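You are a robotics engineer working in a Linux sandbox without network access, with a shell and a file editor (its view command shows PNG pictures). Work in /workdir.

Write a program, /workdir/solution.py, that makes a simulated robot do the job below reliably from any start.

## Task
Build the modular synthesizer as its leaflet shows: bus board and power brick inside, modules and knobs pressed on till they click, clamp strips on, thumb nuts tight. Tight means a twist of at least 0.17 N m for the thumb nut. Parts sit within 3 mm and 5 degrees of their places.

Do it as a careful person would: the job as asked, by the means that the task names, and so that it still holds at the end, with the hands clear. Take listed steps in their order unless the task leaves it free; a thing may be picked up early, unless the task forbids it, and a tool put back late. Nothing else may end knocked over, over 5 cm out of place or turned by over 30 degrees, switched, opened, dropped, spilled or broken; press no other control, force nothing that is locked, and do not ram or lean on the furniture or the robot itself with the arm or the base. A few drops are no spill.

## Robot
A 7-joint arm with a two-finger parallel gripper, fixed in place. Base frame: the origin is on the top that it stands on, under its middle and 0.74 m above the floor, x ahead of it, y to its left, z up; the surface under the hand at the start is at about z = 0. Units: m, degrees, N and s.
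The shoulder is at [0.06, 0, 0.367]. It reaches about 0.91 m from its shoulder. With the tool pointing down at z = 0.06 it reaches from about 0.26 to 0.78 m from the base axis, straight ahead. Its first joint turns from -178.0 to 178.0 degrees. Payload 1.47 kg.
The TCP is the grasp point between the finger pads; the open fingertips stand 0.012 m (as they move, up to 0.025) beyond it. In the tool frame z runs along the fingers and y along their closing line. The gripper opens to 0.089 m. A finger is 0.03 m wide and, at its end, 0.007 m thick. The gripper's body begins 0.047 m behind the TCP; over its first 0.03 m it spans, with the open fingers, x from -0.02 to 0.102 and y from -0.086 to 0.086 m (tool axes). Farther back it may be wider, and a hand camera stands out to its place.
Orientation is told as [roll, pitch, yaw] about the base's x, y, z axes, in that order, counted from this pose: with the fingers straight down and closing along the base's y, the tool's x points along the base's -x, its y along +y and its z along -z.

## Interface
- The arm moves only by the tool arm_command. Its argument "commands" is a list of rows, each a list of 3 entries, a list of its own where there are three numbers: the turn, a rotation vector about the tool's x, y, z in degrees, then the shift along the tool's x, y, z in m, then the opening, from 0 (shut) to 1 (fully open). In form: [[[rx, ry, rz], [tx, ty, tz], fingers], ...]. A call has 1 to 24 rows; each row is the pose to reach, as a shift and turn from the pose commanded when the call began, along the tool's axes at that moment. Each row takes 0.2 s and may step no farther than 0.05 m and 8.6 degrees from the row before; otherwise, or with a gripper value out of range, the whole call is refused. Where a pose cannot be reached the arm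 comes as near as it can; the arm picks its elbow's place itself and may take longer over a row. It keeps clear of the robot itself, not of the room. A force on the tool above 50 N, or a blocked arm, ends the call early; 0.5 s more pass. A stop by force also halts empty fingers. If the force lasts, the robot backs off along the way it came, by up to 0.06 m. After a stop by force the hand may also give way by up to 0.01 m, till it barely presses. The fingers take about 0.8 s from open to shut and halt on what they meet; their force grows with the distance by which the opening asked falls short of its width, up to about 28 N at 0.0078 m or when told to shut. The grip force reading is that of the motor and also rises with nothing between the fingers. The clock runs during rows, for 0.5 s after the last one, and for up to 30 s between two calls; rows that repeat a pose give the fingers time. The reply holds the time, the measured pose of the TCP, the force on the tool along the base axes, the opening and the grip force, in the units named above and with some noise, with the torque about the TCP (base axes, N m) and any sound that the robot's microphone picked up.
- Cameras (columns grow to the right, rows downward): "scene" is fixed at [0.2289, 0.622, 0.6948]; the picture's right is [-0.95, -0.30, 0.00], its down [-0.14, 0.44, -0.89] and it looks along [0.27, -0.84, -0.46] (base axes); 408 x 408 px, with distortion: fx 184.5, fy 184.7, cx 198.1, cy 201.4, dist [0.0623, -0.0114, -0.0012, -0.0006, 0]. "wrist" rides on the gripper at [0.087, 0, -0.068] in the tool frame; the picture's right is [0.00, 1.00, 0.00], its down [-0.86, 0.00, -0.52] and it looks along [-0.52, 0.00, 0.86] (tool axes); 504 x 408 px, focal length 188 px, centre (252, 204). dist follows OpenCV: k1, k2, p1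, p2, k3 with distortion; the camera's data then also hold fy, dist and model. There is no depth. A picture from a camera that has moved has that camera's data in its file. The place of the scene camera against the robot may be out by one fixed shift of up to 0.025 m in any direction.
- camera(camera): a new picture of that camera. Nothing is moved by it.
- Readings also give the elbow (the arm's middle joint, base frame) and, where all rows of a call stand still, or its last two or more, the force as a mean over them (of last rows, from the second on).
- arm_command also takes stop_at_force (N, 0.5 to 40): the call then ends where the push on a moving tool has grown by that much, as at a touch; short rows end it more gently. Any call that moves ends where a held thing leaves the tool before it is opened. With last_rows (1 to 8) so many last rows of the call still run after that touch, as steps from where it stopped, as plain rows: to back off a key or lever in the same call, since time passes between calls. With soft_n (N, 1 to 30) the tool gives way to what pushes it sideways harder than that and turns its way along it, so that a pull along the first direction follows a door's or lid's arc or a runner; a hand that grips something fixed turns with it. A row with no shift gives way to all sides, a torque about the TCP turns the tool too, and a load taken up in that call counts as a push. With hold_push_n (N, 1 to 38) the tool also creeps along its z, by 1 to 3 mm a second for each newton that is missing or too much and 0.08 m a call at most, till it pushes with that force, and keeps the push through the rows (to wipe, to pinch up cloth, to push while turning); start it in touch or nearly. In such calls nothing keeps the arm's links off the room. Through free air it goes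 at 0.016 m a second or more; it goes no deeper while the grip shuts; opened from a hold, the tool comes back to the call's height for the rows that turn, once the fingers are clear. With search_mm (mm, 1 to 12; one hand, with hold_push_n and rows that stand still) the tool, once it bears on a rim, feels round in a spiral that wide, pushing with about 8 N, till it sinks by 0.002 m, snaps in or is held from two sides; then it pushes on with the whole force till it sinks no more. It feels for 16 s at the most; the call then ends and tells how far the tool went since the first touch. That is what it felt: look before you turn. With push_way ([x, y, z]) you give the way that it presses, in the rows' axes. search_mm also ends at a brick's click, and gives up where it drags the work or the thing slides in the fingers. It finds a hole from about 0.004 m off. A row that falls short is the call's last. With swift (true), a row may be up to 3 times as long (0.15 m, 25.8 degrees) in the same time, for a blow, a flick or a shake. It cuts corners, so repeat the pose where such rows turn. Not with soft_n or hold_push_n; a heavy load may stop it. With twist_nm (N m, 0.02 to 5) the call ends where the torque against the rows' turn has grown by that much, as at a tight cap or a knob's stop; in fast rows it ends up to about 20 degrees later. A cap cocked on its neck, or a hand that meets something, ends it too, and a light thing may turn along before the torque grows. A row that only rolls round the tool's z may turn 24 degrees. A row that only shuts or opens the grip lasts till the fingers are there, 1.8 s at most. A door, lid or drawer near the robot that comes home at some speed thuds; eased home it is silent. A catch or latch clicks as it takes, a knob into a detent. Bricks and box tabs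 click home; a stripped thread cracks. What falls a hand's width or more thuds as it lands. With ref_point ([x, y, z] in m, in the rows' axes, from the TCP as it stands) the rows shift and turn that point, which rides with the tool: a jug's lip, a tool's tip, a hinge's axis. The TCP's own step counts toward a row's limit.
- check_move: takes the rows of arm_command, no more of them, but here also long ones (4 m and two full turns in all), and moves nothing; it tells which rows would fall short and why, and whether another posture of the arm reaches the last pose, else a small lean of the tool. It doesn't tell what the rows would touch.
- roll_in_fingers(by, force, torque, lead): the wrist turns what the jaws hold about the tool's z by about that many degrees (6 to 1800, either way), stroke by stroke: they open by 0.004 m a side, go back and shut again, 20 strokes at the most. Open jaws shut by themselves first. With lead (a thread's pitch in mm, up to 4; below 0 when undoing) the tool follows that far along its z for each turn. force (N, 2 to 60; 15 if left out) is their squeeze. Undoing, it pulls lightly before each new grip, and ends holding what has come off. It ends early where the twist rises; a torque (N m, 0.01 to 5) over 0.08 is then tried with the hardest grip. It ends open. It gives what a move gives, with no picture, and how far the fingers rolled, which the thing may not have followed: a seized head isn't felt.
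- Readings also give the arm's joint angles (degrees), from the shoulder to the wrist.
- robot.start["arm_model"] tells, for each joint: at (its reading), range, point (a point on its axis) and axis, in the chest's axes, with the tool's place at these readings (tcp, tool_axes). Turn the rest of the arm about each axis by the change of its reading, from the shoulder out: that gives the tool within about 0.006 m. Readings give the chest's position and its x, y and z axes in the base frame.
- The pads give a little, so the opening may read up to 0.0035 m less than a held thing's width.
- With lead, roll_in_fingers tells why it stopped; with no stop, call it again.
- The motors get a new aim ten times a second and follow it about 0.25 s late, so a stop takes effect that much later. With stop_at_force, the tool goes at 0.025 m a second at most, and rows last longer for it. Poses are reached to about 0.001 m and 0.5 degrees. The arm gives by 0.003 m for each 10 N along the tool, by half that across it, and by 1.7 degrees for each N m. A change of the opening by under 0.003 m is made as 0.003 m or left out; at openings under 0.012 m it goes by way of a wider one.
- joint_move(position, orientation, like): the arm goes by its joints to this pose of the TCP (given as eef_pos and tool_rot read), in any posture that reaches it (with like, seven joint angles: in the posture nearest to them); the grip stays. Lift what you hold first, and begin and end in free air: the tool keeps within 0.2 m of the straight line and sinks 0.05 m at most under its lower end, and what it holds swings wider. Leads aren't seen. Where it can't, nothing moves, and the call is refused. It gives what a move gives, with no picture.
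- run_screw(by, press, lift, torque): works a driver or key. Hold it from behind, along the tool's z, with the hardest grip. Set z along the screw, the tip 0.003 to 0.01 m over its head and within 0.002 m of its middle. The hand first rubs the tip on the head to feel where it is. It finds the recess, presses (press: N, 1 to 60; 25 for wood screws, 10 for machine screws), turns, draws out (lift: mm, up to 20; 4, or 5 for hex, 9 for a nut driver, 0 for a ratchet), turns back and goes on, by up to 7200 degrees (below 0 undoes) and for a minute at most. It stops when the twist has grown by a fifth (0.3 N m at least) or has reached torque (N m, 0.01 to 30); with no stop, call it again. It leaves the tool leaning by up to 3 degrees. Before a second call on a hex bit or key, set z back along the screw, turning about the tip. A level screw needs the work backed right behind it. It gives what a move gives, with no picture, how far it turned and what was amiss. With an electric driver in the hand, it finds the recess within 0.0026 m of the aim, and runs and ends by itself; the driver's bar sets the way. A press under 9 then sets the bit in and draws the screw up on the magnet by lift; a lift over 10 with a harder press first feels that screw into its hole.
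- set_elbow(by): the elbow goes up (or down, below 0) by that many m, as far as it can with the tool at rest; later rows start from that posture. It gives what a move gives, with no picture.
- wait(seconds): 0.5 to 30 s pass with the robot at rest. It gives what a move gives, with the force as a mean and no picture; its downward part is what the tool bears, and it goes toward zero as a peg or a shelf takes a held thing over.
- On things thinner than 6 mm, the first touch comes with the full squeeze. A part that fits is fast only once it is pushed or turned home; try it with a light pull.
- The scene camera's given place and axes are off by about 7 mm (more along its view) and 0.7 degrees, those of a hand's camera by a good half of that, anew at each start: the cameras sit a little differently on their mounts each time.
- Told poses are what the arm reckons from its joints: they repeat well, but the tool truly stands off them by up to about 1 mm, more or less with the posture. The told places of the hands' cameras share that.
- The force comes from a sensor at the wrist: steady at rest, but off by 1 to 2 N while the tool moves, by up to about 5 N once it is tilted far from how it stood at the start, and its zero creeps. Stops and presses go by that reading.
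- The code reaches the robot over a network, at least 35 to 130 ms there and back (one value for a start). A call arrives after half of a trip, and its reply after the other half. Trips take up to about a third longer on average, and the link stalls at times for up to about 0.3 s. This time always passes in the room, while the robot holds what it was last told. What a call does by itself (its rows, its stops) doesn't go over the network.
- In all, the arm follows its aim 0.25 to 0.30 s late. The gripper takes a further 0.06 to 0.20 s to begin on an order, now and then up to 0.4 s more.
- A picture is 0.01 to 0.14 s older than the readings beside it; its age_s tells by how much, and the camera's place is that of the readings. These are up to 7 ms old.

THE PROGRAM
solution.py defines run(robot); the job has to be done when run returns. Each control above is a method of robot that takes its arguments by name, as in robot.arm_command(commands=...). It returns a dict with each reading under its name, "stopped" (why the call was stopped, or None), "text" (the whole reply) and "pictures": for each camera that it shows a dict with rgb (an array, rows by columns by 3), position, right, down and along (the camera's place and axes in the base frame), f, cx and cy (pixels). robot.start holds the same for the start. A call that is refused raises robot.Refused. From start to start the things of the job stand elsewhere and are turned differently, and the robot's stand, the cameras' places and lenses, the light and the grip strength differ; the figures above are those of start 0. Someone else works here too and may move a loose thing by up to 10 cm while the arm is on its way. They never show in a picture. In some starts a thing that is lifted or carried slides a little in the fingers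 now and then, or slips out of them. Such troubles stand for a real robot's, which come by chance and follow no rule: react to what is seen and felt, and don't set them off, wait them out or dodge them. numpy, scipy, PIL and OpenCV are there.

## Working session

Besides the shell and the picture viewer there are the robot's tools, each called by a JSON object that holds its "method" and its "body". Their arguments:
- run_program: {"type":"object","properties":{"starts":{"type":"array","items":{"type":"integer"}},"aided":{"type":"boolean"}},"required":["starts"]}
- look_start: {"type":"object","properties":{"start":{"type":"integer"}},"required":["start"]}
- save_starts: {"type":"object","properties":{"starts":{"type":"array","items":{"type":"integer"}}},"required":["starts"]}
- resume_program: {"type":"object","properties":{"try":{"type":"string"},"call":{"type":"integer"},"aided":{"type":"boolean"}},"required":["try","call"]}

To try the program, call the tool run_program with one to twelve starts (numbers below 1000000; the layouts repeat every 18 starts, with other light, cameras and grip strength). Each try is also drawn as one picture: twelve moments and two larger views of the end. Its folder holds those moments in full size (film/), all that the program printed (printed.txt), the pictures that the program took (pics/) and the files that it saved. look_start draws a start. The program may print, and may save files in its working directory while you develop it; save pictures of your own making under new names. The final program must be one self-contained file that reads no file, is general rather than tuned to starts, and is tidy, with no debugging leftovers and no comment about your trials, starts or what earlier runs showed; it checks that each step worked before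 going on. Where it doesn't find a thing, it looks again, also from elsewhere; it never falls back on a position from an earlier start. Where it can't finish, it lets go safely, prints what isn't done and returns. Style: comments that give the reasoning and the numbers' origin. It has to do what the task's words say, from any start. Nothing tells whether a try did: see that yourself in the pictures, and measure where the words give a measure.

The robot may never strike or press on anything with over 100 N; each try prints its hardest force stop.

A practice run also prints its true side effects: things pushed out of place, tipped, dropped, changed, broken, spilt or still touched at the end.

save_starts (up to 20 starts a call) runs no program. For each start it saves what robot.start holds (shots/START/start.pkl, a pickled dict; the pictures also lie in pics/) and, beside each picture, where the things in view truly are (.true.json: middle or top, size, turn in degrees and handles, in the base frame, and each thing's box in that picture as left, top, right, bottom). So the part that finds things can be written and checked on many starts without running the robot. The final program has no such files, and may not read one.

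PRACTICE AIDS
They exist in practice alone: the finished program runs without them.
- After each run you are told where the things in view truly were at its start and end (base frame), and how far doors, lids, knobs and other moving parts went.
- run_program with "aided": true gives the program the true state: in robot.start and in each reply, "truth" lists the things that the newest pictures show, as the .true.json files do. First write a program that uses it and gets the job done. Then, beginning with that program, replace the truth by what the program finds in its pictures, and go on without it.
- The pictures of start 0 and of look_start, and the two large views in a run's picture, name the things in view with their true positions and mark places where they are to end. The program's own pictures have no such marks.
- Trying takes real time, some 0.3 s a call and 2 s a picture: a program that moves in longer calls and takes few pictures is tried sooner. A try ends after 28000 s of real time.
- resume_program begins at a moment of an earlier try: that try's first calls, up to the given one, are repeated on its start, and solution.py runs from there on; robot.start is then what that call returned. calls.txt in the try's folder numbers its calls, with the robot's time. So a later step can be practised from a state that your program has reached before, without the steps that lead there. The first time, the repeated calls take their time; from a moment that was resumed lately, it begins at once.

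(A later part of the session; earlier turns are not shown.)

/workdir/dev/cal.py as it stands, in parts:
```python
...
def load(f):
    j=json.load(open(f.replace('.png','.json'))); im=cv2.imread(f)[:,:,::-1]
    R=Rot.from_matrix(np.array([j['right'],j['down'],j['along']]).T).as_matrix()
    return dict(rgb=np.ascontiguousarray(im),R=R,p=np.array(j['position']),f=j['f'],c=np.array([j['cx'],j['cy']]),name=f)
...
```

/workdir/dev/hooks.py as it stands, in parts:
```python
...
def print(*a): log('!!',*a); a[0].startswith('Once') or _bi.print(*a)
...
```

```bash
cd /workdir; cat dev/src/50_job.py; cat dev/hooks.py
```

```text
# ----------------------------------------------------------------------------------------------
# The job
# ----------------------------------------------------------------------------------------------

STANDOFF = shift(z=-32)     # back along the tool from a grasp: the fingers are above any handle
LEANS = (0, 10, -10, 18, -18, 25, -25, 32, -32, 39, -39, 46, -46)
RELEASE = 5.0               # how much wider than a part the jaws open to let it go
THREAD_PITCH = 1.0          # of the M6 studs
TWIST = 0.24                # N m; the task asks for 0.17 at least
TRIES = 9

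# A hold taken with a lean: the tool's pose in the part's frame, and the openings before and after.
Grasp = namedtuple("Grasp", "tool opening width")


def grasp_of(hold, lean, play):
    """A leaning finger leads with one corner: that stays at the hold's depth, and it moves toward
    the middle of the handle as the lean grows."""
    slant = np.radians(lean)
    ahead = turn(z=hold.heading)[:3, 0] * np.cos(slant) * lean / 50
    tips = hold.spot + FINGER_HALF_WIDTH * (abs(np.sin(slant)) * UP + ahead)
    tool = shift(*tips) @ hand(hold.heading, lean) @ shift(z=-tip_reach(hold.width))
    return Grasp(tool, hold.width + play, hold.width)


class Builder:
    def __init__(self, robot):
        self.arm = Arm(robot)
        self.scene = Scene(self.arm)
        self.grasp = None       # the grasp on the arm's load

    # -- planning

    def best_of(self, places, tool, opening, least, others=None):
        """Of the places for a part, the one where the hand at `tool` on it has the most room and
        the easiest wrist; None if it has less room than `least` or no reach at each of them."""
        arm, options = self.arm, []
        for place in places:
            T = place @ tool
            room = self.scene.room(T, gripper_blocks(opening), others)
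            if room > least and T[2, 2] < -np.cos(np.radians(52)):
                options.append((abs(arm.kin.roll(T)) / 45 - min(room, 5), place))
        for _, place in sorted(options, key=lambda option: option[0]):
            if arm.kin.reaches(place @ tool) and arm.kin.reaches(place @ tool @ STANDOFF):
                return place
        return None

    def plans(self, thing, seat):
        """Ways to move the thing, best first: its pose as taken, the grasp, and the turn with
        which it goes into the seat. That is None where it has to be set down and taken anew."""
        shape, target = thing.shape, self.scene.seat_pose(seat)
        others = [other for other in self.scene.loose if other is not thing]
        makeshifts = []
        for (least, play), lean, hold in product(((1.5, 10), (0.3, 6)), LEANS, shape.holds):
            grasp = grasp_of(hold, lean, play)
            if shape.symmetry and clearance(grasp.tool, gripper_blocks(grasp.opening), np.eye(4), shape.bulk) < 0:
                continue
            origin = self.best_of([thing.pose @ spin for spin in shape.spins()], grasp.tool, grasp.opening, least, others)
            if origin is not None:
                place = self.best_of([target @ spin for spin in shape.spins()], grasp.tool, hold.width + RELEASE, least, others)
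                if place is None:
                    makeshifts.append((origin, grasp, None))
                else:
                    yield origin, grasp, inv(target) @ place
        yield from makeshifts

    # -- taking and carrying

    def take(self, thing, origin, grasp):
        arm, scene = self.arm, self.scene
        thing.pose = origin
        arm.opening = grasp.opening
        if not arm.travel(origin @ grasp.tool @ STANDOFF):
            raise Trouble(f"the hand did not get over the {thing.shape.name}")
        if not scene.confirm(thing, scene.snap()) or gap(thing.pose, origin)[0] > 8 or gap(thing.pose, origin)[1] > 12:
            raise Trouble(f"the {thing.shape.name} is not where it was")
        goal = thing.pose @ grasp.tool
        arm.through([goal @ STANDOFF, goal @ shift(z=-18), goal, goal], (48, 48, 3, 3), stop_at_force=4)
        if gap(arm.tool, goal)[0] > 2.5:
            arm.through([arm.aim @ STANDOFF])
            raise Trouble(f"the fingers did not get down to the {thing.shape.name}")
        if arm.stopped:     # closing lengthens the fingers by up to 2 mm
            arm.through([arm.aim @ shift(z=-2)])
        arm.grip(0)
        if abs(arm.width - grasp.width) > 2.5:
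            arm.grip(grasp.opening)
            arm.through([arm.aim @ STANDOFF])
            raise Trouble(f"the jaws did not close on the {thing.shape.name}")
        # The jaws centre and square the part; how it stands between them is what was seen.
        held = inv(grasp.tool)
        seen = inv(arm.tool) @ thing.pose @ grasp.tool
        scene.loose.remove(thing)
        self.grasp, arm.load = grasp, Thing(thing.shape, shift(seen[0, 3], 0, seen[2, 3]) @ held)
        arm.clicks = 0

    def is_fast(self):
        """Tries the load with a light pull: the arm gives by 3 mm at 10 N, and no part weighs 3 N."""
        arm = self.arm
        arm.through([shift(z=3) @ arm.aim] * 3)
        fast = arm.force[2] < -4.5
        arm.through([shift(z=-3) @ arm.aim])
        return fast

    def check_load(self):
        arm = self.arm
        if arm.width < self.grasp.width - 3:
            shape, below = arm.load.shape, at_height(levelled(arm.tool @ arm.load.pose), 0)
            arm.load = None
            self.scene.loose.append(Thing(shape, below))
            raise Trouble(f"the {shape.name} slipped out of the fingers")

    def measure_load(self, view):
        """Finds how the load now stands in the fingers: it can slide and swing between the pads."""
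        arm, load = self.arm, self.arm.load
        T = arm.tool @ load.pose
        pivot = inv(load.pose) @ shift(z=tip_reach(arm.width) - 5)
        options = [(fit([view], load.shape, T, (0.4, 0.2, 0.4, 0.2, 0.5, 0.3), 2, pivot), 0.06)]
        for sunk in (0, 4, 8):
            for swing, bonus in ((0.7, 0.03), (8, 0)):      # the less a fit assumes, the likelier it is
                options.append((fit([view], load.shape, shift(z=-sunk) @ T, (3, 0.3, 3, 0.3, swing, 0.5), 4, pivot), bonus))
        T = max(options, key=lambda option: view.support(load.shape, option[0]) + option[1])[0]
        load.pose = inv(arm.tool) @ T
        return view.behind([(T, load.shape.bulk)])

    def carry(self, destination):
        """Carries the load over the pose that `destination` gives, measuring both anew there."""
        arm, scene = self.arm, self.scene
        for _ in range(6):
            arrived = arm.travel(arm.overhead(destination() @ inv(arm.load.pose)))
            if not arrived:
                arm.send([arm.aim] * 4)
            self.check_load()
            view = self.measure_load(scene.snap())
            if arrived and scene.track_case(view):
                goal = destination() @ inv(arm.load.pose)
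                if gap(at_height(goal, arm.tool[2, 3]), arm.tool)[1] < 3:
                    return goal
        raise Trouble(f"the {arm.load.shape.name} could not be brought to its place")

    def let_go(self):
        """Opens and backs off. Gives the thing as it was left."""
        arm = self.arm
        thing = Thing(arm.load.shape, arm.tool @ arm.load.pose)
        arm.grip(self.grasp.width + RELEASE)
        arm.load = None
        self.scene.loose.append(thing)
        arm.through([arm.aim @ STANDOFF] * 2)
        return thing

    def put(self, seat, spin):
        """Sets the load into the seat. It is in if it comes to rest more than half way down its guides."""
        arm, scene = self.arm, self.scene
        for attempt in range(4):
            goal = self.carry(lambda: scene.seat_pose(seat, seat.proud) @ spin)
            highest = goal[2, 3] + seat.guided / 2
            touched = arm.lower(goal, seat.guided + 9, 6)
            if touched and attempt > 1 and arm.tool[2, 3] > highest:
                arm.send([arm.aim] * 4, hold_push_n=8, search_mm=4, push_way=(-UP @ arm.aim[:3, :3]).tolist())
            self.check_load()
            if touched and arm.tool[2, 3] < highest:
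                return self.let_go()
        raise Trouble(f"the {seat.shape.name} does not go into its seat")

    def park(self):
        """Sets the load down on a bare spot behind the case, where an upright hand can take it."""
        arm, scene, load = self.arm, self.scene, self.arm.load
        if not any(norm(view.pose[:2, 3] - apply(scene.case.pose, (0, 150, 0))[:2]) < 120 for view in scene.overviews):
            scene.overviews.append(scene.look(apply(scene.case.pose, (0, 170, 0)), 300, yaw_of(scene.case.pose)))
        for x, y in sorted(product(range(-200, 201, 40), range(140, 241, 25)), key=lambda spot: abs(spot[0]) + spot[1]):
            places = [at_height(scene.case.pose @ shift(x, y) @ turn(z=yaw), 0) for yaw in range(0, 360, 90)]
            place = self.best_of([T for T in places if scene.is_free(T, load.shape)], inv(load.pose), arm.width + RELEASE, 0)
            if place is not None and 280 < arm.kin.polar(place)[0] < 650:
                arm.lower(self.carry(lambda: place), 15, 4)
                self.check_load()
                return self.let_go()
        raise Trouble("there is no free spot")

    # -- taking a part home

    def upright_over(self, place, tool, opening):
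        place = self.best_of([levelled(place) @ turn(z=yaw) for yaw in range(0, 360, 15)], tool, opening, -np.inf)
        if place is None:
            raise Trouble("a pose is out of reach")
        return place @ tool

    def press(self, seat):
        """Pushes on the part's top with shut fingertips, harder and harder till it clicks; held by
        its sides it would slip first."""
        arm, scene = self.arm, self.scene
        if arm.clicks:      # it has gone home already
            return
        top = scene.seat_pose(seat, seat.proud + seat.shape.height)
        goal = self.upright_over(top, shift(z=tip_reach(0)) @ hand(0), 0)
        if gap(at_height(goal, arm.aim[2, 3]), arm.aim)[0] < 3 and tilt_of(arm.aim @ DOWN) < 1.5:
            goal = shift(*goal[:3, 3]) @ pose(levelled(arm.aim @ DOWN)[:3, :3]) @ DOWN
        else:
            arm.travel(shift(z=15) @ goal)
        arm.grip(0)
        if not arm.lower(goal, 5, 4) or arm.tool[2, 3] > goal[2, 3] + 3:
            arm.through([shift(z=25) @ arm.aim])
            raise Trouble(f"the {seat.shape.name} does not stand at the height of its seat")
        for force in (15, 23, 30, 38):
            if not arm.clicks:
                arm.send([arm.aim] * 7, hold_push_n=force)
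        for _ in range(3):      # each mm adds 3.3 N, and push fits take up to 45 N
            if not arm.clicks and not arm.stopped:
                arm.send([shift(z=-1) @ arm.aim] * 3)
        arm.through([shift(z=40) @ arm.aim])
        if not arm.clicks:
            raise Trouble(f"the {seat.shape.name} did not click")

    def tighten(self, seat):
        """Takes the nut with an upright hand on the stud's axis and rolls it down the thread."""
        arm, scene = self.arm, self.scene
        grasp = grasp_of(NUT.holds[0], 0, 8)
        goal = self.upright_over(scene.seat_pose(seat, seat.proud), grasp.tool, grasp.opening)
        arm.opening = grasp.opening
        arm.travel(goal @ STANDOFF)
        on_case = inv(scene.case.pose) @ goal
        if not scene.track_case(scene.snap()):
            raise Trouble("the case has moved")
        goal = scene.case.pose @ on_case
        if not arm.through([goal @ STANDOFF, goal, goal], stop_at_force=4):
            arm.through([arm.aim @ STANDOFF])
            raise Trouble("the fingers did not get down to the nut")
        # The nut has six turns to go, and a call makes about three.
        tight = any("torque" in str(arm.call("roll_in_fingers", by=1080, torque=TWIST, lead=THREAD_PITCH)["stopped"])
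                    for _ in range(4))
        arm.through([arm.aim @ STANDOFF] * 2)
        if not tight:
            raise Trouble("the nut does not come tight")
        if not scene.sits(seat, scene.snap()):
            raise Trouble("the nut is tight but not down on the strip")

    # -- the whole

    def bring(self, seat, choice):
        """Gets a part into the seat, by another plan for each choice. Gives the thing as it was
        left there, or None if it had to be taken in a way that does not suit the seat."""
        arm, scene = self.arm, self.scene
        place = scene.seat_pose(seat)
        thing = scene.locate(seat.shape, place[:3, 3])
        plans = list(islice(self.plans(thing, seat), choice + 1))
        if not plans:
            raise Trouble(f"there is no way to take the {seat.shape.name}")
        origin, grasp, spin = plans[-1]
        self.take(thing, origin, grasp)
        if seat.finish and gap(thing.pose, place)[0] < seat.proud + 3 and self.is_fast():
            arm.clicks += 1
            return self.let_go()
        if spin is None:
            return None
        thing = self.put(seat, spin)
        if not scene.sits(seat, scene.snap(), seat.proud):
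            raise Trouble(f"the {seat.shape.name} is not seen in its seat")
        return thing

    def install(self, seat):
        """Fills one seat. After any trouble it starts over from what the camera shows."""
        arm, scene = self.arm, self.scene
        for attempt in range(TRIES):
            try:
                if arm.load:
                    self.park()
                thing = self.bring(seat, attempt // 2)
                if thing is None:
                    continue
                scene.loose.remove(thing)
                try:
                    if seat.finish:
                        getattr(self, seat.finish)(seat)
                except Trouble:
                    scene.loose.append(thing)
                    raise
                scene.set_built(scene.built + [seat])
                return
            except Trouble as trouble:
                print(f"Once more: {trouble}.")
        raise Trouble(f"the {seat.shape.name} could not be fitted")

    def review(self, seats):
        """Looks the case over, and counts as loose again what is no longer in its seat."""
        scene = self.scene
        view = scene.look(scene.case.centre, 190, yaw_of(scene.case.pose))
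        for seat in seats:
            if seat in scene.built and not scene.sits(seat, view):
                scene.set_built([other for other in scene.built if other is not seat])
                scene.loose.append(Thing(seat.shape, scene.seat_pose(seat)))

    def build(self):
        scene = self.scene
        scene.find_case()
        scene.survey(list(dict.fromkeys(seat.shape for seat in SEATS)), NEAR_BY)
        for step in STEPS:
            for _ in range(3):
                for seat in step:
                    if seat not in scene.built:
                        self.install(seat)
                self.review(step)
                if all(seat in scene.built for seat in step):
                    break
            else:
                raise Trouble("a part does not stay in its seat")

    def retire(self):
        """Sets down what is still held and takes the hand clear."""
        arm = self.arm
        if arm.load:
            with suppress(Trouble):
                self.park()
        if arm.load:
            arm.lower(shift(z=-lowest(arm.aim @ arm.load.pose, arm.load.shape.bulk)) @ arm.aim, TRAVEL_HEIGHT, 4)
            self.let_go()
        arm.through([arm.overhead(arm.aim, 2 * TRAVEL_HEIGHT)])


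def run(robot):
    builder = Builder(robot)
    for action in (builder.build, builder.retire):
        try:
            action()
        except Trouble as trouble:
            print(f"Stopped: {trouble}.")
    left = [seat.shape.name for seat in SEATS if seat not in builder.scene.built]
    print("Not fitted: " + ", ".join(left) if left else "The synthesizer is built.")


# ---- development hooks (not part of the final program)
import pickle as _pk, time as _tm, functools as _ft, traceback as _tb, builtins as _bi, os as _os
np.set_printoptions(precision=2, suppress=True, linewidth=200)
_LOG=open('log.txt','a',buffering=1); _T0=_tm.time(); _S=dict(n=0,t=0,calls=0,scene=None)
def log(*a): _bi.print(f"{_S['t']:6.1f}",*a,file=_LOG)
def print(*a): log('!!',*a); a[0].startswith('Once') or _bi.print(*a)
_STD=('time_s','eef_pos','tool_rot','ft_force','moment','width','finger_force','joint angles','elbow','joints allow','chest','mean force')
def _p(T): return f"[{T[0,3]:.1f} {T[1,3]:.1f} {T[2,3]:.1f} y{yaw_of(T):.1f}"+(f" T{min(tilt_of(T),180-tilt_of(T)):.1f}" if 0.3<tilt_of(T)<179.7 else '')+"]"
def _c(T):
    sc=_S['scene']; return _p(inv(sc.case.pose)@T if sc and sc.case else T)
_call=Arm.call
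def _call2(self,control,**k):
    try: r=_call(self,control,**k)
    except Trouble as t: log('REFUSED',str(t)[:200]); raise
    _S['tr']=r.get('truth'); _S['t']=r['time_s']; _S['calls']+=1
    ex=[l[:400 if control!='arm_command' else 160].replace('the force on the tool changed by as much as was asked','TOUCH').split('; the comm')[0] for l in r['text'].split('\n') if not l.startswith(_STD)]
    log(f"   #{_S['calls']} {control[:4]}{len(k.get('commands',''))}",*[f'{a[:6]}={v}' for a,v in k.items() if a in('hold_push_n','search_mm')],_c(self.tool),'F',r['ft_force'],'w',round(self.width,1),self.joints.round().astype(int),' | '.join(ex)); return r
Arm.call=_call2
_snap=Scene.snap
def _snap2(self):
    _S['scene']=self; arm=self.arm; cam=arm.robot.camera; got={}
    class R:
        def camera(s,**k): got['r']=cam(**k); return got['r']
    real=arm.robot; arm.robot=R()
    try: v=_snap(self)
    finally: arm.robot=real
    _S['n']+=1; _S['calls']+=1; v.n=_S['n']; d=got['r']; p=dict(d['pictures']['wrist']); p['rgb']=cv2.imencode('.png',p['rgb'])[1]
    tag=_tb.extract_stack()[-2].name; tag=tag if tag!='look' else [f.name for f in _tb.extract_stack()[:-2] if f.name!='w'][-1]
    _pk.dump(dict(pic=p,tool=arm.tool,width=arm.width,tag=tag,truth=d.get('truth'),error=self.camera.error,case=self.case and self.case.pose,
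        built=[SEATS.index(s) for s in self.built],loose=[(t.shape.name,t.pose) for t in self.loose],load=arm.load and (arm.load.shape.name,arm.load.pose)),open(f"v{v.n:03d}_{tag}.pkl",'wb'))
    tr=d.get('truth') or []; tr=tr['things'] if isinstance(tr,dict) else tr
    odd=[f"{t['name']} tilt {t['tilt']} "+_c(shift(*np.array(t['centre'])*1000)@turn(z=t['yaw'])) for t in tr if t.get('tilt',0)>8 and 'centre' in t and t['name'].split()[-1] in('module','nut','knob','strip','brick','board') and (self.built or t['tilt']>50)]
    log(f"   #{_S['calls']} v{v.n} {tag}",*odd); return v
Scene.snap=_snap2
def _hook(cls,name,after):
    f=getattr(cls,name)
    def w(self,*a,**k):
        pre=after(self,None,*a) if after.__name__=='both' else None
        r=f(self,*a,**k); after(self,(r,pre),*a); return r
    setattr(cls,name,w)
_hook(Scene,'calibrate',lambda s,r,c: log('calibrated',s.camera.error[:3,3],turn_of(s.camera.error),_p(r[0])))
_hook(Scene,'survey',lambda s,r,*a: log('survey',*[f"{t.shape.name[:3]}{t.score:.2f}{_c(t.pose)}" for t in s.loose+list(s.trays.values())]))
_hook(Scene,'note',lambda s,r,v,shape,c,rad,*a: rad<180 and log('note',*[f"{t.shape.name[:3]}{t.score:.2f}{_c(t.pose)}" for t in s.loose if t.view is v]))
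def both(s,r,t,v):
    if r is None: return t.pose,t.view
    log('confirm',t.shape.name,r[0],[round(float(x.support(t.shape,t.pose)),2) for x in (r[1][1],v) if x],_c(t.pose),'moved',np.round(gap(t.pose,r[1][0]),1))
_hook(Scene,'confirm',both)
def both(s,r,v):
    if r is None: return s.case.pose
    log('case',r[0],round(float(v.support(s.case.shape,s.case.pose)),2),_p(s.case.pose))
_hook(Scene,'track_case',both)
def _sits(s,r,seat,v,proud=0):
    P=s.seat_pose(seat,proud); T=fit([v],seat.shape,P,(3,3,.7,.5,.5,3 if seat.shape.symmetry else .01),3); log('sits' if seat not in s.built else 'review',seat.shape.name,r[0],round(float(v.support(seat.shape,T)),2),_p(inv(P)@T))
_hook(Scene,'sits',_sits)
def both(s,r,v):
    L=s.arm.load
    if r is None: return L.pose
    D=L.pose@inv(r[1]); tip=np.array([0,0,20.]); log('load',L.shape.name,[round(float(v.support(L.shape,s.arm.tool@P)),2) for P in (r[1],L.pose)],apply(D,tip)-tip,turn_of(D))
_hook(Builder,'measure_load',both)
def both(s,r,goal,*a):
    if r: log('lowered',r[0],'off',s.tool[:3,3]-goal[:3,3])
_hook(Arm,'lower',both)
def both(s,r,t,origin,g):
    if r is None: log('take',t.shape.name,'tool on part',_p(g.tool),'open',g.opening,'tool',_p(origin@g.tool))
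_hook(Builder,'take',both)
def both(s,r,seat):
    log('=== done' if r else '=== install',seat.shape.name,np.round(seat.place),'real',round(_tm.time()-_T0),'cpu',round(_tm.process_time()))
_hook(Builder,'install',both)
_run=run
def run(robot):
    try: _run(robot)
    except BaseException: log(_tb.format_exc()); raise
```

```bash
cd /workdir; cat dev/vt.py dev/mk.py dev/ev.py dev/sheet.py dev/sub.py dev/tr.sh dev/lg.sh dev/build.sh; ls runs; du -sh runs; df -h /workdir | tail -1
```

```text
import glob,pickle,time,json,sys
for _f in sorted(glob.glob('/workdir/dev/src/[0-9]*.py')): exec(compile(open(_f).read(),_f,'exec'))
np.set_printoptions(precision=2, suppress=True, linewidth=200)
def loadv(f,cam):
    d=pickle.load(open(f,'rb')); p=dict(d['pic']); p['rgb']=cv2.imdecode(p['rgb'],1)
    v=View(p,cam,d['tool'],d['width']); v.tag=d['tag']; v.truth=d.get('truth'); v.file=f; v.extra=d; return v
def loadrun(run,cam=None):
    cam=cam or Camera(); return [loadv(f,cam) for f in sorted(glob.glob(run+'/v[0-9]*.pkl'))],cam
def truth(start):
    tr={}
    for t in json.load(open(f'/workdir/shots/{start%18}/pics/000_scene.true.json'))['things']:
        tr.setdefault(t['name'].split()[0],[]).append(shift(*np.array(t['centre'])*1000)@turn(z=t['yaw'])@shift(z=-t['size'][2]*500))
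    return tr
def draw(v,items,sc=3,crop=None,gam=1.4):
    im=cv2.resize((255*(v.image/255)**(1/gam)).astype(np.uint8),None,fx=sc,fy=sc,interpolation=cv2.INTER_CUBIC)
    for shape,T in items:
        P,n,f,c=v.edges(shape,T,2.0); u=v.project(P,T)
        for a,b,k in zip(u,f,c):
            good=k>0.5 and norm(a-b)<1
            cv2.circle(im,tuple(np.round(((a+0.5)*sc-0.5)*8).astype(int)),8,(0,255,255) if good else (255,0,255),-1,cv2.LINE_AA,3)
    if crop:
        c=(v.project(np.array([0,0,items[0][0].top/2]),items[0][1])*sc).astype(int); im=cv2.getRectSubPix(im,crop,tuple(map(float,c)))
    return im
def sheet(ims,cols,out='/workdir/v/a.png'):
    w=max(i.shape[1] for i in ims); h=max(i.shape[0] for i in ims); M=np.zeros((h*((len(ims)+cols-1)//cols),w*cols,3),np.uint8)
    for k,i in enumerate(ims): M[h*(k//cols):h*(k//cols)+i.shape[0],w*(k%cols):w*(k%cols)+i.shape[1]]=i
    cv2.imwrite(out,M[:,:,::-1])
def geofit(make,g,obs,names,prior=1.5,iters=4):
    """fit geometry numbers g[names] of make(g) on obs=[(views,T,slack,cam)], alternating with poses"""
    g=dict(g); g0=dict(g)
    for it in range(iters):
        S=make(g); A=[];B=[]; Sd=[make({**g,n:g[n]+0.002}) for n in names]; H=np.eye(len(names))/prior**2; r=-np.array([g[n]-g0[n] for n in names])/prior**2
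        for k,(views,T,slack,cam) in enumerate(obs):
            T=fit(views,S,T,slack,2.5,camera=cam); obs[k]=(views,T,slack,cam); Js=[];ms=[];ws=[]
            for v in views:
                P,n,f,c=v.edges(S,T,2.0); u=v.project(P,T); m=((f-u)*n).sum(1); eye=apply(inv(T),v.pose[:3,3])
                cols=[]
                for D in Sd:
                    Q=D.seen_from(eye)[:,0]; d=norm(P[:,None]-Q[None]); Q=Q[d.argmin(1)]; Q=np.where(d.min(1)[:,None]<0.02,Q,P)
                    cols.append(((v.project(Q,T)-u)*n).sum(1)/0.002)
                for p in np.eye(6)*.01: cols.append(((v.project(P,T@nudge(p))-u)*n).sum(1)/.01)
                Js.append(np.stack(cols,1)); ms.append(m); ws.append(c/(1+(m/0.5)**2)/0.25)
            J,m,w=map(np.concatenate,(Js,ms,ws)); N=len(names); F=J.T*w@J; b=J.T@(w*m); F[N:,N:]+=np.diag(np.array(slack,float)**-2)
            K=F[:N,N:]@np.linalg.inv(F[N:,N:]); H+=F[:N,:N]-K@F[N:,:N]; r+=b[:N]-K@b[N:]
        st=np.linalg.solve(H,r)
        for n,s in zip(names,st): g[n]=round(float(g[n]+s),2)
    return g
# mk.py runs... : collects (file, shape name, fitted pose) for things whose pose the program itself confirmed or the truth tells
exec(open('/workdir/dev/vt.py').read())
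import os
SH={s.shape.name.split()[0]:s.shape for s in SEATS}; SH['encoder']=KNOB
for run in sys.argv[1:]:
    vs,cam=loadrun(run); 
    if 'error' not in vs[-1].extra: continue
    cam.error=vs[-1].extra['error']; out=[]
    for v in vs:
        if v.tag in('find_case','calibrate') or not v.truth: continue
        things=v.truth['things'] if isinstance(v.truth,dict) else v.truth
        for t in things:
            k=t['name'].split()[0]
            if k not in SH or 'centre' not in t or t['name']=='module tray': continue
            S=SH[k]; T=shift(*np.array(t['centre'])*1000)@turn(z=t['yaw'])@shift(z=-t['size'][2]*500)
            if v.extra['load'] and norm((v.extra['tool']@v.extra['load'][1]-T)[:3,3])<20: held=True
            else: held=False
            incase=norm((v.extra['case']-T)[:2,3])<150 and abs(apply(inv(v.extra['case']),T[:3,3])[1])<73
            if incase and not held and k in('bus','power') and len(v.extra['built'])>2: continue
            if S is BUS and not incase:
                P=[p for w in vs if w.tag=='take' for n,p in w.extra['loose'] if n=='bus board']
                if not held and (not P or norm((P[0]-T)[:3,3])>12): continue
                if not held: T=P[0]
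            if v.shows(S.samples[:,0],T).mean()<0.7: continue
            d=norm(v.pose[:3,3]-T[:3,3])
            if d>360: continue
            T=fit([v],S,T,(2,2,1.5,.3,.3,1 if S.symmetry else .01),4)
            out.append((v.file,S.name,T,d,'held' if held else 'case' if incase else 'loose'))
    pickle.dump((cam.error,out),open(run+'/gt.pkl','wb')); print(run,len(out))
import collections
def gts(runs):
    SH={s.shape.name:s.shape for s in SEATS}
    for run in runs:
        err,out=pickle.load(open(run+'/gt.pkl','rb')); cam=Camera(); cam.error=err; last=None
        for f,n,T,d,where in out:
            if last is None or last.file!=f: last=loadv(f,cam)
            yield last,SH[n],T,d,where
def table(res):
    for k in sorted(res): 
        a=np.array(res[k]); print(f"{str(k):48s} n={len(a):4d}",np.percentile(a,[0,2,10,50,90,100],axis=0).T.round(2).tolist())
import sys,pickle,cv2,numpy as np
# sheet.py out cols scale pkl...
out,cols,sc=sys.argv[1],int(sys.argv[2]),float(sys.argv[3]); ims=[]
for f in sys.argv[4:]:
    d=pickle.load(open(f,'rb')); im=cv2.imdecode(d['pic']['rgb'],1)[:,:,::-1].copy()
    im=cv2.resize(im,None,fx=sc,fy=sc,interpolation=cv2.INTER_CUBIC if sc>1 else cv2.INTER_AREA)
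    cv2.putText(im,'/'.join(f.split('/')[-2:])[4:-4],(4,im.shape[0]-6),0,0.45,(255,0,0),1); ims.append(im)
while len(ims)%cols: ims.append(ims[0]*0)
cv2.imwrite(out,np.vstack([np.hstack(ims[i:i+cols]) for i in range(0,len(ims),cols)]))
def sub(p,*pairs):
    p=p if '/' in p else __import__('glob').glob(f'/workdir/dev/src/{p}*')[0]
    s=open(p).read()
    for a,b in zip(pairs[::2],pairs[1::2]):
        assert s.count(a)==1,(p,a,s.count(a)); s=s.replace(a,b)
    open(p,'w').write(s)
#!/bin/bash
# tr.sh run-prefix : trouble overview
for d in runs/$1*; do echo "## $d $(grep '=== done' $d/log.txt | tail -1 | cut -c1-70)"; grep -a '!!\|REFUSED\|left the tool\|Traceback\|Error\|heard: [^s]\|force above\|blocked\|out of reach' $d/log.txt | sed 's/ F \[.*\] stopped/ stopped/; s/ F \[.*\] heard/ heard/; s/ F \[.*\] out of/ out of/; s/Once more: //; s/  */ /g' | cut -c1-120 | awk '{k=$0; sub(/^ *[0-9.]+ /,"",k); if(k==p){n++} else {if(n)print "     x"n+1; print; n=0}; p=k} END{if(n)print "     x"n+1}' | head -${2:-14}; done
#!/bin/bash
# lg.sh run t0 t1 [width]
awk -v a=$2 -v b=$3 '$1+0>=a && $1+0<=b' runs/$1/log.txt | sed 's/  */ /g; s/\[ /[/g; s/out of reach, approached as far as the arm can/OOR/; s/thumb nut/nut/g' | cut -c1-${4:-200}
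#!/bin/bash
# build.sh [dev|final] [extra file]
cd /workdir; cat dev/src/*.py > solution.py; [ "$1" != final ] && cat dev/hooks.py $2 >> solution.py; python3 -m py_compile solution.py && wc -l solution.py
002_start16
003_start16
004_start7
005_start7
006_start7
007_start0
007_start14
007_start2
007_start8
008_start0
008_start14
008_start4
008_start8
009_start8
010_start18
010_start19
010_start20
010_start21
010_start22
010_start23
010_start26
010_start28
010_start30
010_start32
1.2G	runs
/dev/vda        252G  2.6G   79G   4% /
```

```bash
cd /workdir; ls runs/010_start18 | head -30; cat runs/010_start18/printed.txt | tail -30 | cut -c1-400
```

```text
calls.txt
film
film.png
log.txt
pics
printed.txt
solution.py
v001_find_case.pkl
v002_calibrate.pkl
v003_calibrate.pkl
v004_calibrate.pkl
v005_calibrate.pkl
v006_calibrate.pkl
v007_survey.pkl
v008_survey.pkl
v009_survey.pkl
v010_locate.pkl
v011_take.pkl
v012_carry.pkl
v013_bring.pkl
v014_locate.pkl
v015_take.pkl
v016_carry.pkl
v017_carry.pkl
v018_carry.pkl
v019_bring.pkl
v020_review.pkl
v021_locate.pkl
v022_take.pkl
v023_carry.pkl
Stopped: the thumb nut could not be fitted.
Not fitted: thumb nut, thumb nut, knob, knob, knob, knob, knob, knob, knob
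```

```bash
cd /workdir; dev/lg.sh 010_start18 440 760 190 | head -120
```

```text
 442.1 #216 arm_4 hold_p=8 search=4 [-123.7 57.1 94.2 y178.9 T22.6] F [0.3, -2.0, 1.2] w 24.4 [-10 56 -35 79 32 78 -4] the tool went since the first touch: [-0.0027, 0.0039, -0.0049] | stopp
 443.4 #217 arm_2 [-123.6 57.0 94.1 y178.9 T22.6] F [0.8, -1.1, 0.3] w 29.2 [-10 56 -35 79 32 78 -4] 
 444.5 #218 arm_2 [-135.9 56.5 123.8 y179.0 T22.6] F [0.9, -0.5, -0.1] w 29.2 [-11 56 -35 75 30 82 -3] 
 444.5 #219 v66 bring
 444.5 case True 0.82 [475.5 -162.4 0.6 y134.2]
 444.5 sits nut True 0.76 [1.8 -0.5 -0.1 y-0.0]
 447.1 #220 arm_8 [-121.4 57.8 123.7 y-164.9 T0.4] F [1.0, -0.6, 0.0] w 32.4 [1 37 -36 110 32 43 -22] 
 447.1 #221 v67 tighten
 447.1 case True 0.77 [475.7 -161.2 0.7 y134.3]
 449.7 #222 arm_3 [-122.2 58.0 91.2 y-165.1 T0.4] F [0.8, -0.9, -0.2] w 32.4 [-1 41 -33 110 35 40 -24] 
 511.6 #223 roll0 [-122.2 57.8 89.4 y14.9 T0.9] F [1.1, -1.0, -0.3] w 36.1 [8 46 -44 109 46 44 149] fingers rolled: 1080.0 | strokes: 7
 581.0 #224 roll0 [-122.1 57.9 88.1 y14.7 T1.4] F [1.3, -0.4, -0.6] w 36.1 [8 46 -43 109 45 42 150] fingers rolled: 1080.0 | strokes: 7
 601.0 #225 roll0 [-122.5 58.0 88.5 y177.6 T1.5] F [1.1, -1.1, -0.6] w 36.1 [-20 36 -13 112 13 32 7] fingers rolled: 10.0 | strokes: 2 | stopped: the twist at the wrist rose to the torque as
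 602.1 #226 arm_2 [-120.9 57.9 120.5 y177.6 T1.5] F [1.1, -0.8, -0.5] w 32.0 [-18 31 -14 113 12 36 8] 
 602.1 #227 v68 tighten
 602.1 case True 0.82 [475.5 -161.7 1.2 y134.2]
 602.1 sits nut True 0.81 [-0.0 -0.5 -0.7 y-0.0]
 602.1 === done nut [-122. 58. 58.] real 702 cpu 39
 602.1 === install nut [122. -58. 58.] real 702 cpu 39
 605.8 #228 arm_13 [273.0 -15.8 97.3 y106.3] F [1.3, -0.7, -0.7] w 32.0 [23 -7 -15 175 -9 12 136] 
 605.8 #229 v69 locate
 605.8 confirm nut True [0.73, 0.49] [258.7 31.0 1.2 y-134.2] moved [3.5 0. ]
 605.8 take nut tool on part [-1.4 0.0 30.6 y-0.0 T10.0] open 34 tool [271.7 2.9 33.3 y-30.0 T10.0]
 611.1 #230 arm_19 [265.6 31.3 63.5 y-164.4 T10.3] F [1.5, -1.4, -0.7] w 34.7 [-6 8 -4 165 -129 4 150] 
 611.1 #231 v70 take
 611.1 confirm nut True [0.8, 0.76] [259.5 30.8 2.0 y-164.2] moved [1.1 0. ]
 614.3 #232 arm_10 [261.0 30.2 33.2 y-164.5 T9.9] F [1.1, -1.0, -0.6] w 34.7 [-23 18 14 161 -138 11 158] 
 615.7 #233 arm_2 [260.9 30.3 33.1 y-164.4 T9.9] F [1.0, -1.0, -0.5] w 23.7 [-23 18 14 161 -138 11 158] 
 618.8 #234 arm_10 [123.5 -57.8 117.5 y-135.2 T10.2] F [0.7, -0.8, -1.2] w 23.7 [11 6 -14 157 16 7 -16] 
 618.8 #235 v71 carry
 618.8 load nut [0.57, 0.65] [-0.42 -0.07 -0.21] [0.01 0.11 0.01]
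 618.8 case True 0.81 [472.3 -162.0 0.1 y134.2]
 621.9 #236 arm_12 [122.3 -57.6 98.1 y-134.7 T9.6] F [0.6, -0.8, 0.0] w 23.7 [7 11 -8 157 21 3 -21] stopped in row 9: TOUCH
 621.9 lowered True off [0.19 -0.03 3.88]
 623.3 #237 arm_4 [122.5 -57.6 119.4 y-135.2 T9.9] F [0.7, -0.6, -1.1] w 23.7 [13 5 -16 158 12 7 -14] 
 623.3 #238 v72 carry
 623.3 load nut [0.53, 0.69] [-2.87 -0.55 3.05] [0.04 0.05 0.09]
 623.3 case True 0.81 [472.0 -162.0 -0.6 y134.2]
 626.8 #239 arm_12 [120.9 -58.8 98.5 y-135.1 T10.0] F [1.2, -1.1, -0.4] w 23.7 [7 11 -8 156 22 3 -21] stopped in row 10: TOUCH
 626.8 lowered True off [-0.3 0.45 0.71]
 628.0 #240 arm_2 [120.9 -58.8 98.5 y-135.1 T10.0] F [1.0, -1.1, -0.5] w 28.8 [7 11 -8 156 22 3 -21] 
 629.1 #241 arm_2 [124.8 -55.1 130.1 y-135.1 T10.0] F [1.1, -1.0, -1.0] w 28.8 [16 2 -20 159 7 9 -10] heard: thud, thud
 629.1 #242 v73 bring
 629.1 case True 0.81 [472.1 -162.0 -0.5 y134.2]
 632.1 #243 arm_10 [170.5 -62.1 157.5 y175.5 T0.3] F [1.0, -1.0, -0.7] w 28.8 [16 -6 -16 156 -2 30 52] 
 632.1 #244 v74 sits
 632.1 case True 0.82 [471.5 -162.7 -0.3 y134.2]
 636.7 #245 arm_18 [113.8 -8.8 157.3 y-79.7] F [1.1, -0.9, -0.7] w 28.8 [15 -4 -28 154 -4 30 -64] 
 636.7 #246 v75 sits
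 636.7 case True 0.79 [473.1 -162.5 -0.5 y134.3]
 636.7 sits nut False 0.0 [-2.8 -3.1 -0.2 y0.0]
 636.7 !! Once more: the nut is not seen in its seat.
 640.3 #247 arm_12 [161.8 -25.7 163.3 y-139.6] F [1.4, -0.9, -1.0] w 28.8 [11 -10 -17 159 -6 31 4] 
 640.3 #248 v76 locate
 640.3 confirm nut False [0.0] [123.4 -58.2 63.7 y-135.3 T0.3] moved [0. 0.]
 640.3 note
 643.3 #249 arm_8 [343.5 17.4 118.2 y-167.7 T15.1] F [1.1, -1.0, -0.4] w 28.8 [23 -18 -2 175 3 37 51] 
 643.3 #250 v77 locate
 643.3 confirm nut True [0.69, 0.62] [307.1 28.5 5.7 y105.7] moved [7.1 0. ]
 643.3 take nut tool on part [1.4 -0.0 30.6 y-0.0 T10.0] open 34 tool [237.9 36.1 35.7 y-105.0 T10.0]
 649.7 #251 arm_16 [303.8 34.2 68.2 y120.7 T10.0] F [1.2, -0.6, 0.1] w 34.0 [65 -41 -111 176 -102 30 160] 
 649.7 #252 v78 take
 649.7 confirm nut True [0.7, 0.85] [307.4 28.9 5.3 y120.7] moved [0.7 0. ]
 652.7 #253 arm_9 [306.9 29.9 36.2 y120.8 T10.0] F [0.9, -1.0, -0.7] w 34.0 [76 -51 -125 172 -116 37 169] 
 654.1 #254 arm_2 [306.9 30.0 36.2 y120.8 T9.9] F [0.6, -0.8, -0.7] w 24.4 [76 -51 -125 172 -116 37 169] 
 657.5 #255 arm_13 [120.1 -57.4 119.4 y179.6 T10.1] F [0.9, -1.1, -1.1] w 24.4 [90 -60 -100 137 -63 63 81] 
 657.5 #256 v79 carry
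 657.5 load nut [0.6, 0.86] [-2.29 0.17 1.49] [0.02 0.05 0.01]
 657.5 case True 0.76 [472.1 -163.1 0.2 y134.1]
 660.6 #257 arm_12 [117.7 -58.1 99.1 y179.8 T10.1] F [1.0, -1.0, -0.3] w 24.4 [92 -60 -104 136 -66 61 82] stopped in row 9: TOUCH
 660.6 lowered True off [0.35 -0.44 3.87]
 662.1 #258 arm_4 [118.8 -57.9 120.0 y-179.7 T9.8] F [0.9, -1.2, -1.0] w 24.4 [90 -59 -100 137 -63 62 81] 
 662.1 #259 v80 carry
 662.1 load nut [0.85, 0.87] [0.17 0.04 0.22] [-0. 0. -0.]
 662.1 case True 0.75 [472.1 -163.3 0.1 y134.0]
 665.1 #260 arm_12 [118.7 -58.0 99.1 y-179.6 T9.8] F [0.9, -0.7, 0.2] w 24.4 [92 -60 -104 136 -66 60 81] stopped in row 9: TOUCH
 665.1 lowered True off [-0.42 0.11 3.57]
 666.6 #261 arm_4 [118.2 -58.6 119.9 y179.8 T10.1] F [0.9, -1.1, -1.0] w 24.4 [91 -58 -100 136 -62 62 81] 
 666.6 #262 v81 carry
 666.6 load nut [0.72, 0.86] [-0.76 0.46 0.63] [0. -0.27 -0.01]
 666.6 case True 0.77 [471.9 -163.4 0.0 y134.1]
 669.8 #263 arm_12 [117.5 -58.2 99.4 y179.8 T10.0] F [1.1, -0.7, 0.0] w 24.4 [93 -59 -104 136 -65 60 82] stopped in row 10: TOUCH
 669.8 lowered True off [-0.28 -0.37 3.4 ]
 679.5 #264 arm_4 hold_p=8 search=4 [121.5 -58.2 95.0 y180.0 T9.7] F [1.7, -0.6, -0.5] w 24.4 [93 -58 -105 137 -65 58 82] the tool went since the first touch: [-0.003, 0.0027, -0.0042] | sto
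 680.8 #265 arm_2 [121.5 -58.2 95.0 y180.0 T9.7] F [0.8, -0.8, -0.4] w 29.2 [93 -58 -105 137 -65 58 82] 
 682.0 #266 arm_2 [116.1 -57.4 126.9 y180.0 T9.7] F [1.0, -0.6, -0.6] w 29.2 [90 -56 -100 137 -60 61 80] 
 682.0 #267 v82 bring
 682.0 case True 0.79 [472.0 -162.9 -0.1 y134.2]
 682.0 sits nut True 0.74 [-0.4 0.0 0.5 y0.0]
 684.6 #268 arm_8 [122.4 -57.8 123.7 y-135.0] F [1.2, -0.8, -0.7] w 32.4 [87 -58 -96 143 -74 61 46] 
 684.6 #269 v83 tighten
 684.6 case True 0.73 [472.2 -162.1 0.3 y134.2]
 687.3 #270 arm_3 [121.7 -57.4 91.7 y-135.0] F [0.5, -0.8, -0.1] w 32.4 [91 -59 -103 142 -80 58 48] 
 748.6 #271 roll0 [121.0 -57.7 89.5 y63.6 T0.7] F [0.9, -0.7, -0.5] w 36.1 [134 -17 -145 148 -28 20 176] fingers rolled: 1060.0 | strokes: 7
```

```bash
cd /workdir; python3 - <<'E'
import pickle,glob
for f in sorted(glob.glob('runs/010_start19/v*_tighten.pkl'))[:1]:
    d=pickle.load(open(f,'rb')); tr=d['truth']; tr=tr['things'] if isinstance(tr,dict) else tr
    for t in tr: print({k:v for k,v in t.items() if k not in('box',)})
E
```

```text
{'name': 'synthesizer case', 'centre': [0.474, -0.163, 0.034], 'size': [0.28, 0.145, 0.068], 'yaw': 135.0, 'tilt': 0, 'foot_top_z': [0.0, 0.068]}
{'name': 'bus board', 'centre': [0.456, -0.181, 0.019], 'size': [0.185, 0.04, 0.013], 'yaw': 135.0, 'tilt': 0, 'foot_top_z': [0.012, 0.025]}
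{'name': 'power brick', 'centre': [0.492, -0.144, 0.017], 'size': [0.05, 0.036, 0.018], 'yaw': 135.0, 'tilt': 0, 'foot_top_z': [0.008, 0.026]}
{'name': 'clamp strip', 'centre': [0.434, -0.204, 0.054], 'size': [0.268, 0.016, 0.008], 'yaw': 135.0, 'tilt': 0, 'foot_top_z': [0.05, 0.058]}
{'name': 'clamp strip', 'centre': [0.515, -0.123, 0.054], 'size': [0.268, 0.016, 0.008], 'yaw': 135.0, 'tilt': 0, 'foot_top_z': [0.05, 0.058]}
{'name': 'red oscillator module', 'centre': [0.531, -0.22, 0.05], 'size': [0.04, 0.129, 0.044], 'yaw': 135.0, 'tilt': 0, 'foot_top_z': [0.028, 0.072]}
{'name': 'blue filter module', 'centre': [0.502, -0.192, 0.05], 'size': [0.04, 0.129, 0.044], 'yaw': 135.0, 'tilt': 0, 'foot_top_z': [0.028, 0.072]}
{'name': 'yellow envelope module', 'centre': [0.474, -0.163, 0.05], 'size': [0.04, 0.129, 0.044], 'yaw': 135.0, 'tilt': 0, 'foot_top_z': [0.028, 0.072]}
{'name': 'white mixer module', 'centre': [0.416, -0.105, 0.05], 'size': [0.04, 0.129, 0.044], 'yaw': 135.0, 'tilt': 0, 'foot_top_z': [0.028, 0.072]}
{'name': 'green delay module', 'centre': [0.445, -0.134, 0.05], 'size': [0.04, 0.129, 0.044], 'yaw': 135.0, 'tilt': 0, 'foot_top_z': [0.028, 0.072]}
{'name': 'thumb nut', 'centre': [0.519, -0.29, 0.07], 'size': [0.024, 0.024, 0.014], 'yaw': 133.0, 'tilt': 0, 'foot_top_z': [0.063, 0.077]}
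{'name': 'thumb nut', 'centre': [0.266, 0.005, 0.011], 'size': [0.024, 0.024, 0.014], 'yaw': 135.0, 'tilt': 0, 'foot_top_z': [0.004, 0.018]}
{'name': 'thumb nut', 'centre': [0.231, 0.041, 0.011], 'size': [0.024, 0.024, 0.014], 'yaw': 135.0, 'tilt': 0, 'foot_top_z': [0.004, 0.018]}
{'name': 'thumb nut', 'centre': [0.196, 0.076, 0.011], 'size': [0.024, 0.024, 0.014], 'yaw': 135.0, 'tilt': 0, 'foot_top_z': [0.004, 0.018]}
{'name': 'module tray', 'centre': [0.726, -0.33, 0.007], 'size': [0.245, 0.3, 0.014], 'yaw': 135.0, 'tilt': 0, 'foot_top_z': [0.0, 0.014]}
{'name': 'strip rest', 'centre': [0.628, -0.028, 0.009], 'size': [0.26, 0.136, 0.018], 'yaw': 134.0, 'tilt': 0, 'foot_top_z': [0.0, 0.018]}
```

```bash
cd /workdir; dev/lg.sh 010_start18 748 1200 170 | grep -v ' case True\| v[0-9]* [a-z]*$' | head -70
```

```text
 748.6 #271 roll0 [121.0 -57.7 89.5 y63.6 T0.7] F [0.9, -0.7, -0.5] w 36.1 [134 -17 -145 148 -28 20 176] fingers rolled: 1060.0 | strokes: 7
 818.0 #272 roll0 [121.1 -57.6 87.5 y62.4 T0.9] F [0.9, -0.9, -0.7] w 36.1 [138 -17 -149 149 -26 18 176] fingers rolled: 1080.0 | strokes: 7
 838.3 #273 roll0 [121.3 -57.3 87.2 y-152.0 T0.8] F [1.2, -1.1, -0.5] w 36.1 [106 -32 -120 145 -59 31 54] fingers rolled: 20.0 | strokes: 2 | stopped: the twist at the wr
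 839.4 #274 arm_2 [121.2 -57.7 119.5 y-152.0 T0.8] F [1.2, -1.1, -0.4] w 32.0 [97 -28 -109 146 -50 34 48] 
 839.4 sits nut True 0.72 [-0.0 1.6 0.2 y0.0]
 839.4 === done nut [122. -58. 58.] real 1022 cpu 44
 839.4 === install nut [122. 58. 58.] real 1022 cpu 44
 840.6 #276 arm_1 [121.2 -57.0 162.5 y-151.8 T0.6] F [1.0, -1.3, -1.3] w 32.0 [81 -26 -91 147 -42 40 43] 
 843.5 #277 join0 [-218.0 -32.7 228.3 y-176.7 T14.8] F [1.2, -1.1, -1.0] w 32.0 [-26 32 -1 94 0 39 15] 
 844.8 #278 arm_3 [-218.5 -32.5 228.1 y-176.8 T15.3] F [1.1, -0.8, -0.6] w 32.0 [-26 32 -1 95 0 38 15] 
 849.5 #280 arm_18 [0.3 -205.8 241.0 y-89.9] F [1.3, -1.0, -0.3] w 32.0 [-19 23 19 102 -9 56 -40] 
 855.1 #282 arm_22 [306.3 -48.9 242.3 y-175.9] F [1.3, -1.0, -0.4] w 32.0 [-5 -44 28 165 23 58 45] 
 859.8 #284 arm_18 [-250.6 132.7 239.1 y92.9 T0.4] F [1.3, -1.1, -0.4] w 32.0 [-48 42 10 71 -7 67 95] 
 862.7 #286 arm_9 [-0.9 132.5 239.9 y95.0] F [1.4, -1.0, -0.9] w 32.0 [-50 -5 11 138 1 47 91] 
 865.2 #288 arm_7 [188.2 121.5 231.3 y87.7 T15.1] F [1.2, -1.3, -0.5] w 32.0 [-47 -31 16 159 9 66 100] 
 871.1 #290 arm_24 [223.7 -167.7 240.6 y-115.5 T1.6] F [1.3, -0.8, -0.8] w 32.0 [-7 -7 24 139 3 49 -4] 
 872.8 #291 arm_5 [253.3 -203.7 242.4 y-95.8 T0.4] F [1.3, -1.4, -0.6] w 32.0 [-3 -4 26 136 3 48 -18] 
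 876.8 #293 arm_14 [-200.3 -172.6 230.9 y-87.4 T15.1] F [0.9, -0.8, -0.8] w 32.0 [-26 41 14 80 -12 45 -55] 
 879.9 #295 arm_10 [0.8 15.9 241.4 y-95.6] F [1.2, -1.2, -0.2] w 32.0 [-37 0 13 132 0 48 -62] 
 879.9 survey kno0.94[209.1 -27.8 12.4 y-134.1] kno0.91[257.9 -27.4 10.9 y-134.1] kno0.89[308.6 -26.6 5.5 y-134.1] kno0.85[359.0 -81.5 4.8 y-134.1] kno0.84[308.6 -81.5 6.
 883.1 #297 arm_9 [-161.0 114.9 102.0 y-93.4] F [1.0, -0.8, -0.5] w 32.0 [-46 37 8 104 -8 39 -75] 
 883.1 confirm nut False [0.85, 0.13] [-164.0 64.8 3.0 y-134.1] moved [0. 0.]
 883.1 note thu0.81[-166.0 60.3 -1.7 y-134.1]
 889.6 #299 arm_24 [-169.0 23.6 111.1 y107.8] F [1.0, -0.8, -0.2] w 32.0 [-11 43 -23 96 22 45 74] 
 891.3 #300 arm_5 [-169.1 10.3 97.7 y87.2] F [1.6, -0.7, -0.5] w 32.0 [-8 46 -26 95 26 45 94] 
 891.3 confirm nut False [0.81, 0.36] [-166.0 60.3 -1.7 y-134.1] moved [0. 0.]
 891.3 note thu0.80[-163.4 59.9 -2.9 y-134.1] thu0.55[-115.1 48.6 45.6 y-134.1]
 897.6 #302 arm_24 [-161.9 98.9 111.4 y-113.6] F [0.8, -1.2, -0.5] w 32.0 [-40 36 3 104 -3 40 -56] 
 899.3 #303 arm_5 [-159.8 109.4 96.3 y-92.8] F [1.6, -1.0, -0.4] w 32.0 [-45 38 7 104 -7 38 -75] 
 899.3 confirm nut False [0.8, 0.38] [-163.4 59.9 -2.9 y-134.1] moved [0. 0.]
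 899.3 note thu0.77[-165.6 60.5 -3.3 y-134.1]
 905.9 #305 arm_24 [-169.2 21.0 111.3 y107.9 T0.3] F [1.4, -1.0, -0.6] w 32.0 [-11 43 -23 96 22 46 74] 
 907.6 #306 arm_5 [-168.3 9.8 95.9 y87.1] F [1.3, -0.7, -0.5] w 32.0 [-7 46 -26 95 27 45 93] 
 907.6 confirm nut False [0.77, 0.46] [-165.6 60.5 -3.3 y-134.1] moved [0. 0.]
 907.6 note thu0.85[-163.4 60.7 -1.8 y-134.1]
 913.9 #308 arm_24 [-161.5 99.1 111.0 y-113.6] F [1.6, -1.0, -0.4] w 32.0 [-40 36 3 104 -3 40 -56] 
 915.6 #309 arm_5 [-160.1 111.1 97.8 y-93.0] F [1.4, -1.0, -0.4] w 32.0 [-45 38 7 104 -6 38 -76] 
 915.6 confirm nut False [0.85, 0.48] [-163.4 60.7 -1.8 y-134.1] moved [0. 0.]
 915.6 note thu0.80[-165.6 60.3 -2.2 y-134.1]
 921.9 #311 arm_24 [-167.9 22.9 111.9 y107.7] F [1.7, -1.3, -0.1] w 32.0 [-10 43 -24 97 23 45 74] 
 923.5 #312 arm_5 [-168.6 9.8 96.7 y87.3] F [1.1, -1.1, -0.5] w 32.0 [-7 46 -27 95 27 46 93] 
 923.5 confirm nut False [0.8, 0.32] [-165.6 60.3 -2.2 y-134.1] moved [0. 0.]
 923.5 note thu0.86[-163.4 60.2 -2.3 y-134.1] thu0.56[-116.0 46.6 45.8 y-134.1]
 929.9 #314 arm_24 [-162.1 98.6 111.4 y-113.7] F [1.4, -0.8, -0.6] w 32.0 [-39 36 2 104 -2 40 -56] 
 931.5 #315 arm_5 [-159.7 109.8 97.3 y-92.7] F [1.4, -0.9, -0.7] w 32.0 [-45 38 7 104 -7 38 -75] 
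 931.5 confirm nut False [0.86, 0.42] [-163.4 60.2 -2.3 y-134.1] moved [0. 0.]
 931.5 note thu0.77[-165.0 60.8 -5.0 y-134.1]
 936.8 #317 arm_19 [-127.2 48.5 138.7 y162.3 T0.3] F [1.3, -0.7, -0.8] w 32.0 [-20 30 -12 110 10 41 25] 
 936.8 confirm nut False [0.77, 0.19] [-165.0 60.8 -5.0 y-134.1] moved [0. 0.]
 936.8 note thu0.81[-168.1 62.5 16.4 y-134.1]
 941.9 #319 arm_18 [-164.2 112.3 115.8 y-92.8] F [1.3, -0.7, -0.3] w 32.0 [-45 36 7 104 -6 41 -76] 
 941.9 confirm nut False [0.81, 0.19] [-168.1 62.5 16.4 y-134.1] moved [0. 0.]
 941.9 note thu0.78[-165.6 59.6 3.6 y-134.1]
 948.2 #321 arm_24 [-169.7 18.0 112.4 y100.8] F [1.3, -1.0, -0.6] w 32.0 [-9 44 -25 96 24 46 80] 
 949.6 #322 arm_4 [-168.6 10.6 103.5 y87.3] F [1.2, -0.8, 0.0] w 32.0 [-7 46 -27 95 27 46 93] 
 949.6 confirm nut False [0.78, 0.29] [-165.6 59.6 3.6 y-134.1] moved [0. 0.]
 949.6 note thu0.80[-163.6 61.0 1.8 y-134.1]
 956.0 #324 arm_24 [-161.1 100.2 111.4 y-113.3] F [1.5, -0.8, -0.3] w 32.0 [-40 36 3 104 -2 40 -57] 
 957.7 #325 arm_5 [-159.7 111.0 101.1 y-93.1] F [1.3, -0.6, -0.5] w 32.0 [-44 37 6 104 -6 39 -76] 
 957.7 confirm nut False [0.8, 0.38] [-163.6 61.0 1.8 y-134.1] moved [0. 0.]
 957.7 note thu0.75[-165.2 59.9 0.8 y-134.1]
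 957.7 !! Once more: no nut is to be found.
 964.0 #327 arm_24 [-168.9 21.8 111.3 y107.9] F [1.5, -1.2, -0.6] w 32.0 [-10 43 -24 96 23 45 74] 
 965.6 #328 arm_5 [-168.4 9.6 100.5 y87.2] F [1.4, -0.8, -0.5] w 32.0 [-6 46 -27 95 27 46 93] 
 965.6 confirm nut False [0.75, 0.42] [-165.2 59.9 0.8 y-134.1] moved [0. 0.]
 965.6 note thu0.78[-163.5 60.8 -0.8 y-134.1]
 972.0 #330 arm_24 [-162.5 99.6 111.3 y-113.5] F [1.1, -1.1, -0.8] w 32.0 [-41 37 4 103 -3 40 -56] 
 973.6 #331 arm_5 [-160.4 110.8 98.7 y-92.9] F [1.3, -1.2, -0.2] w 32.0 [-45 38 7 104 -7 39 -75] 
 973.6 confirm nut False [0.78, 0.41] [-163.5 60.8 -0.8 y-134.1] moved [0. 0.]
 973.6 note thu0.76[-165.5 59.8 1.9 y-134.1]
```

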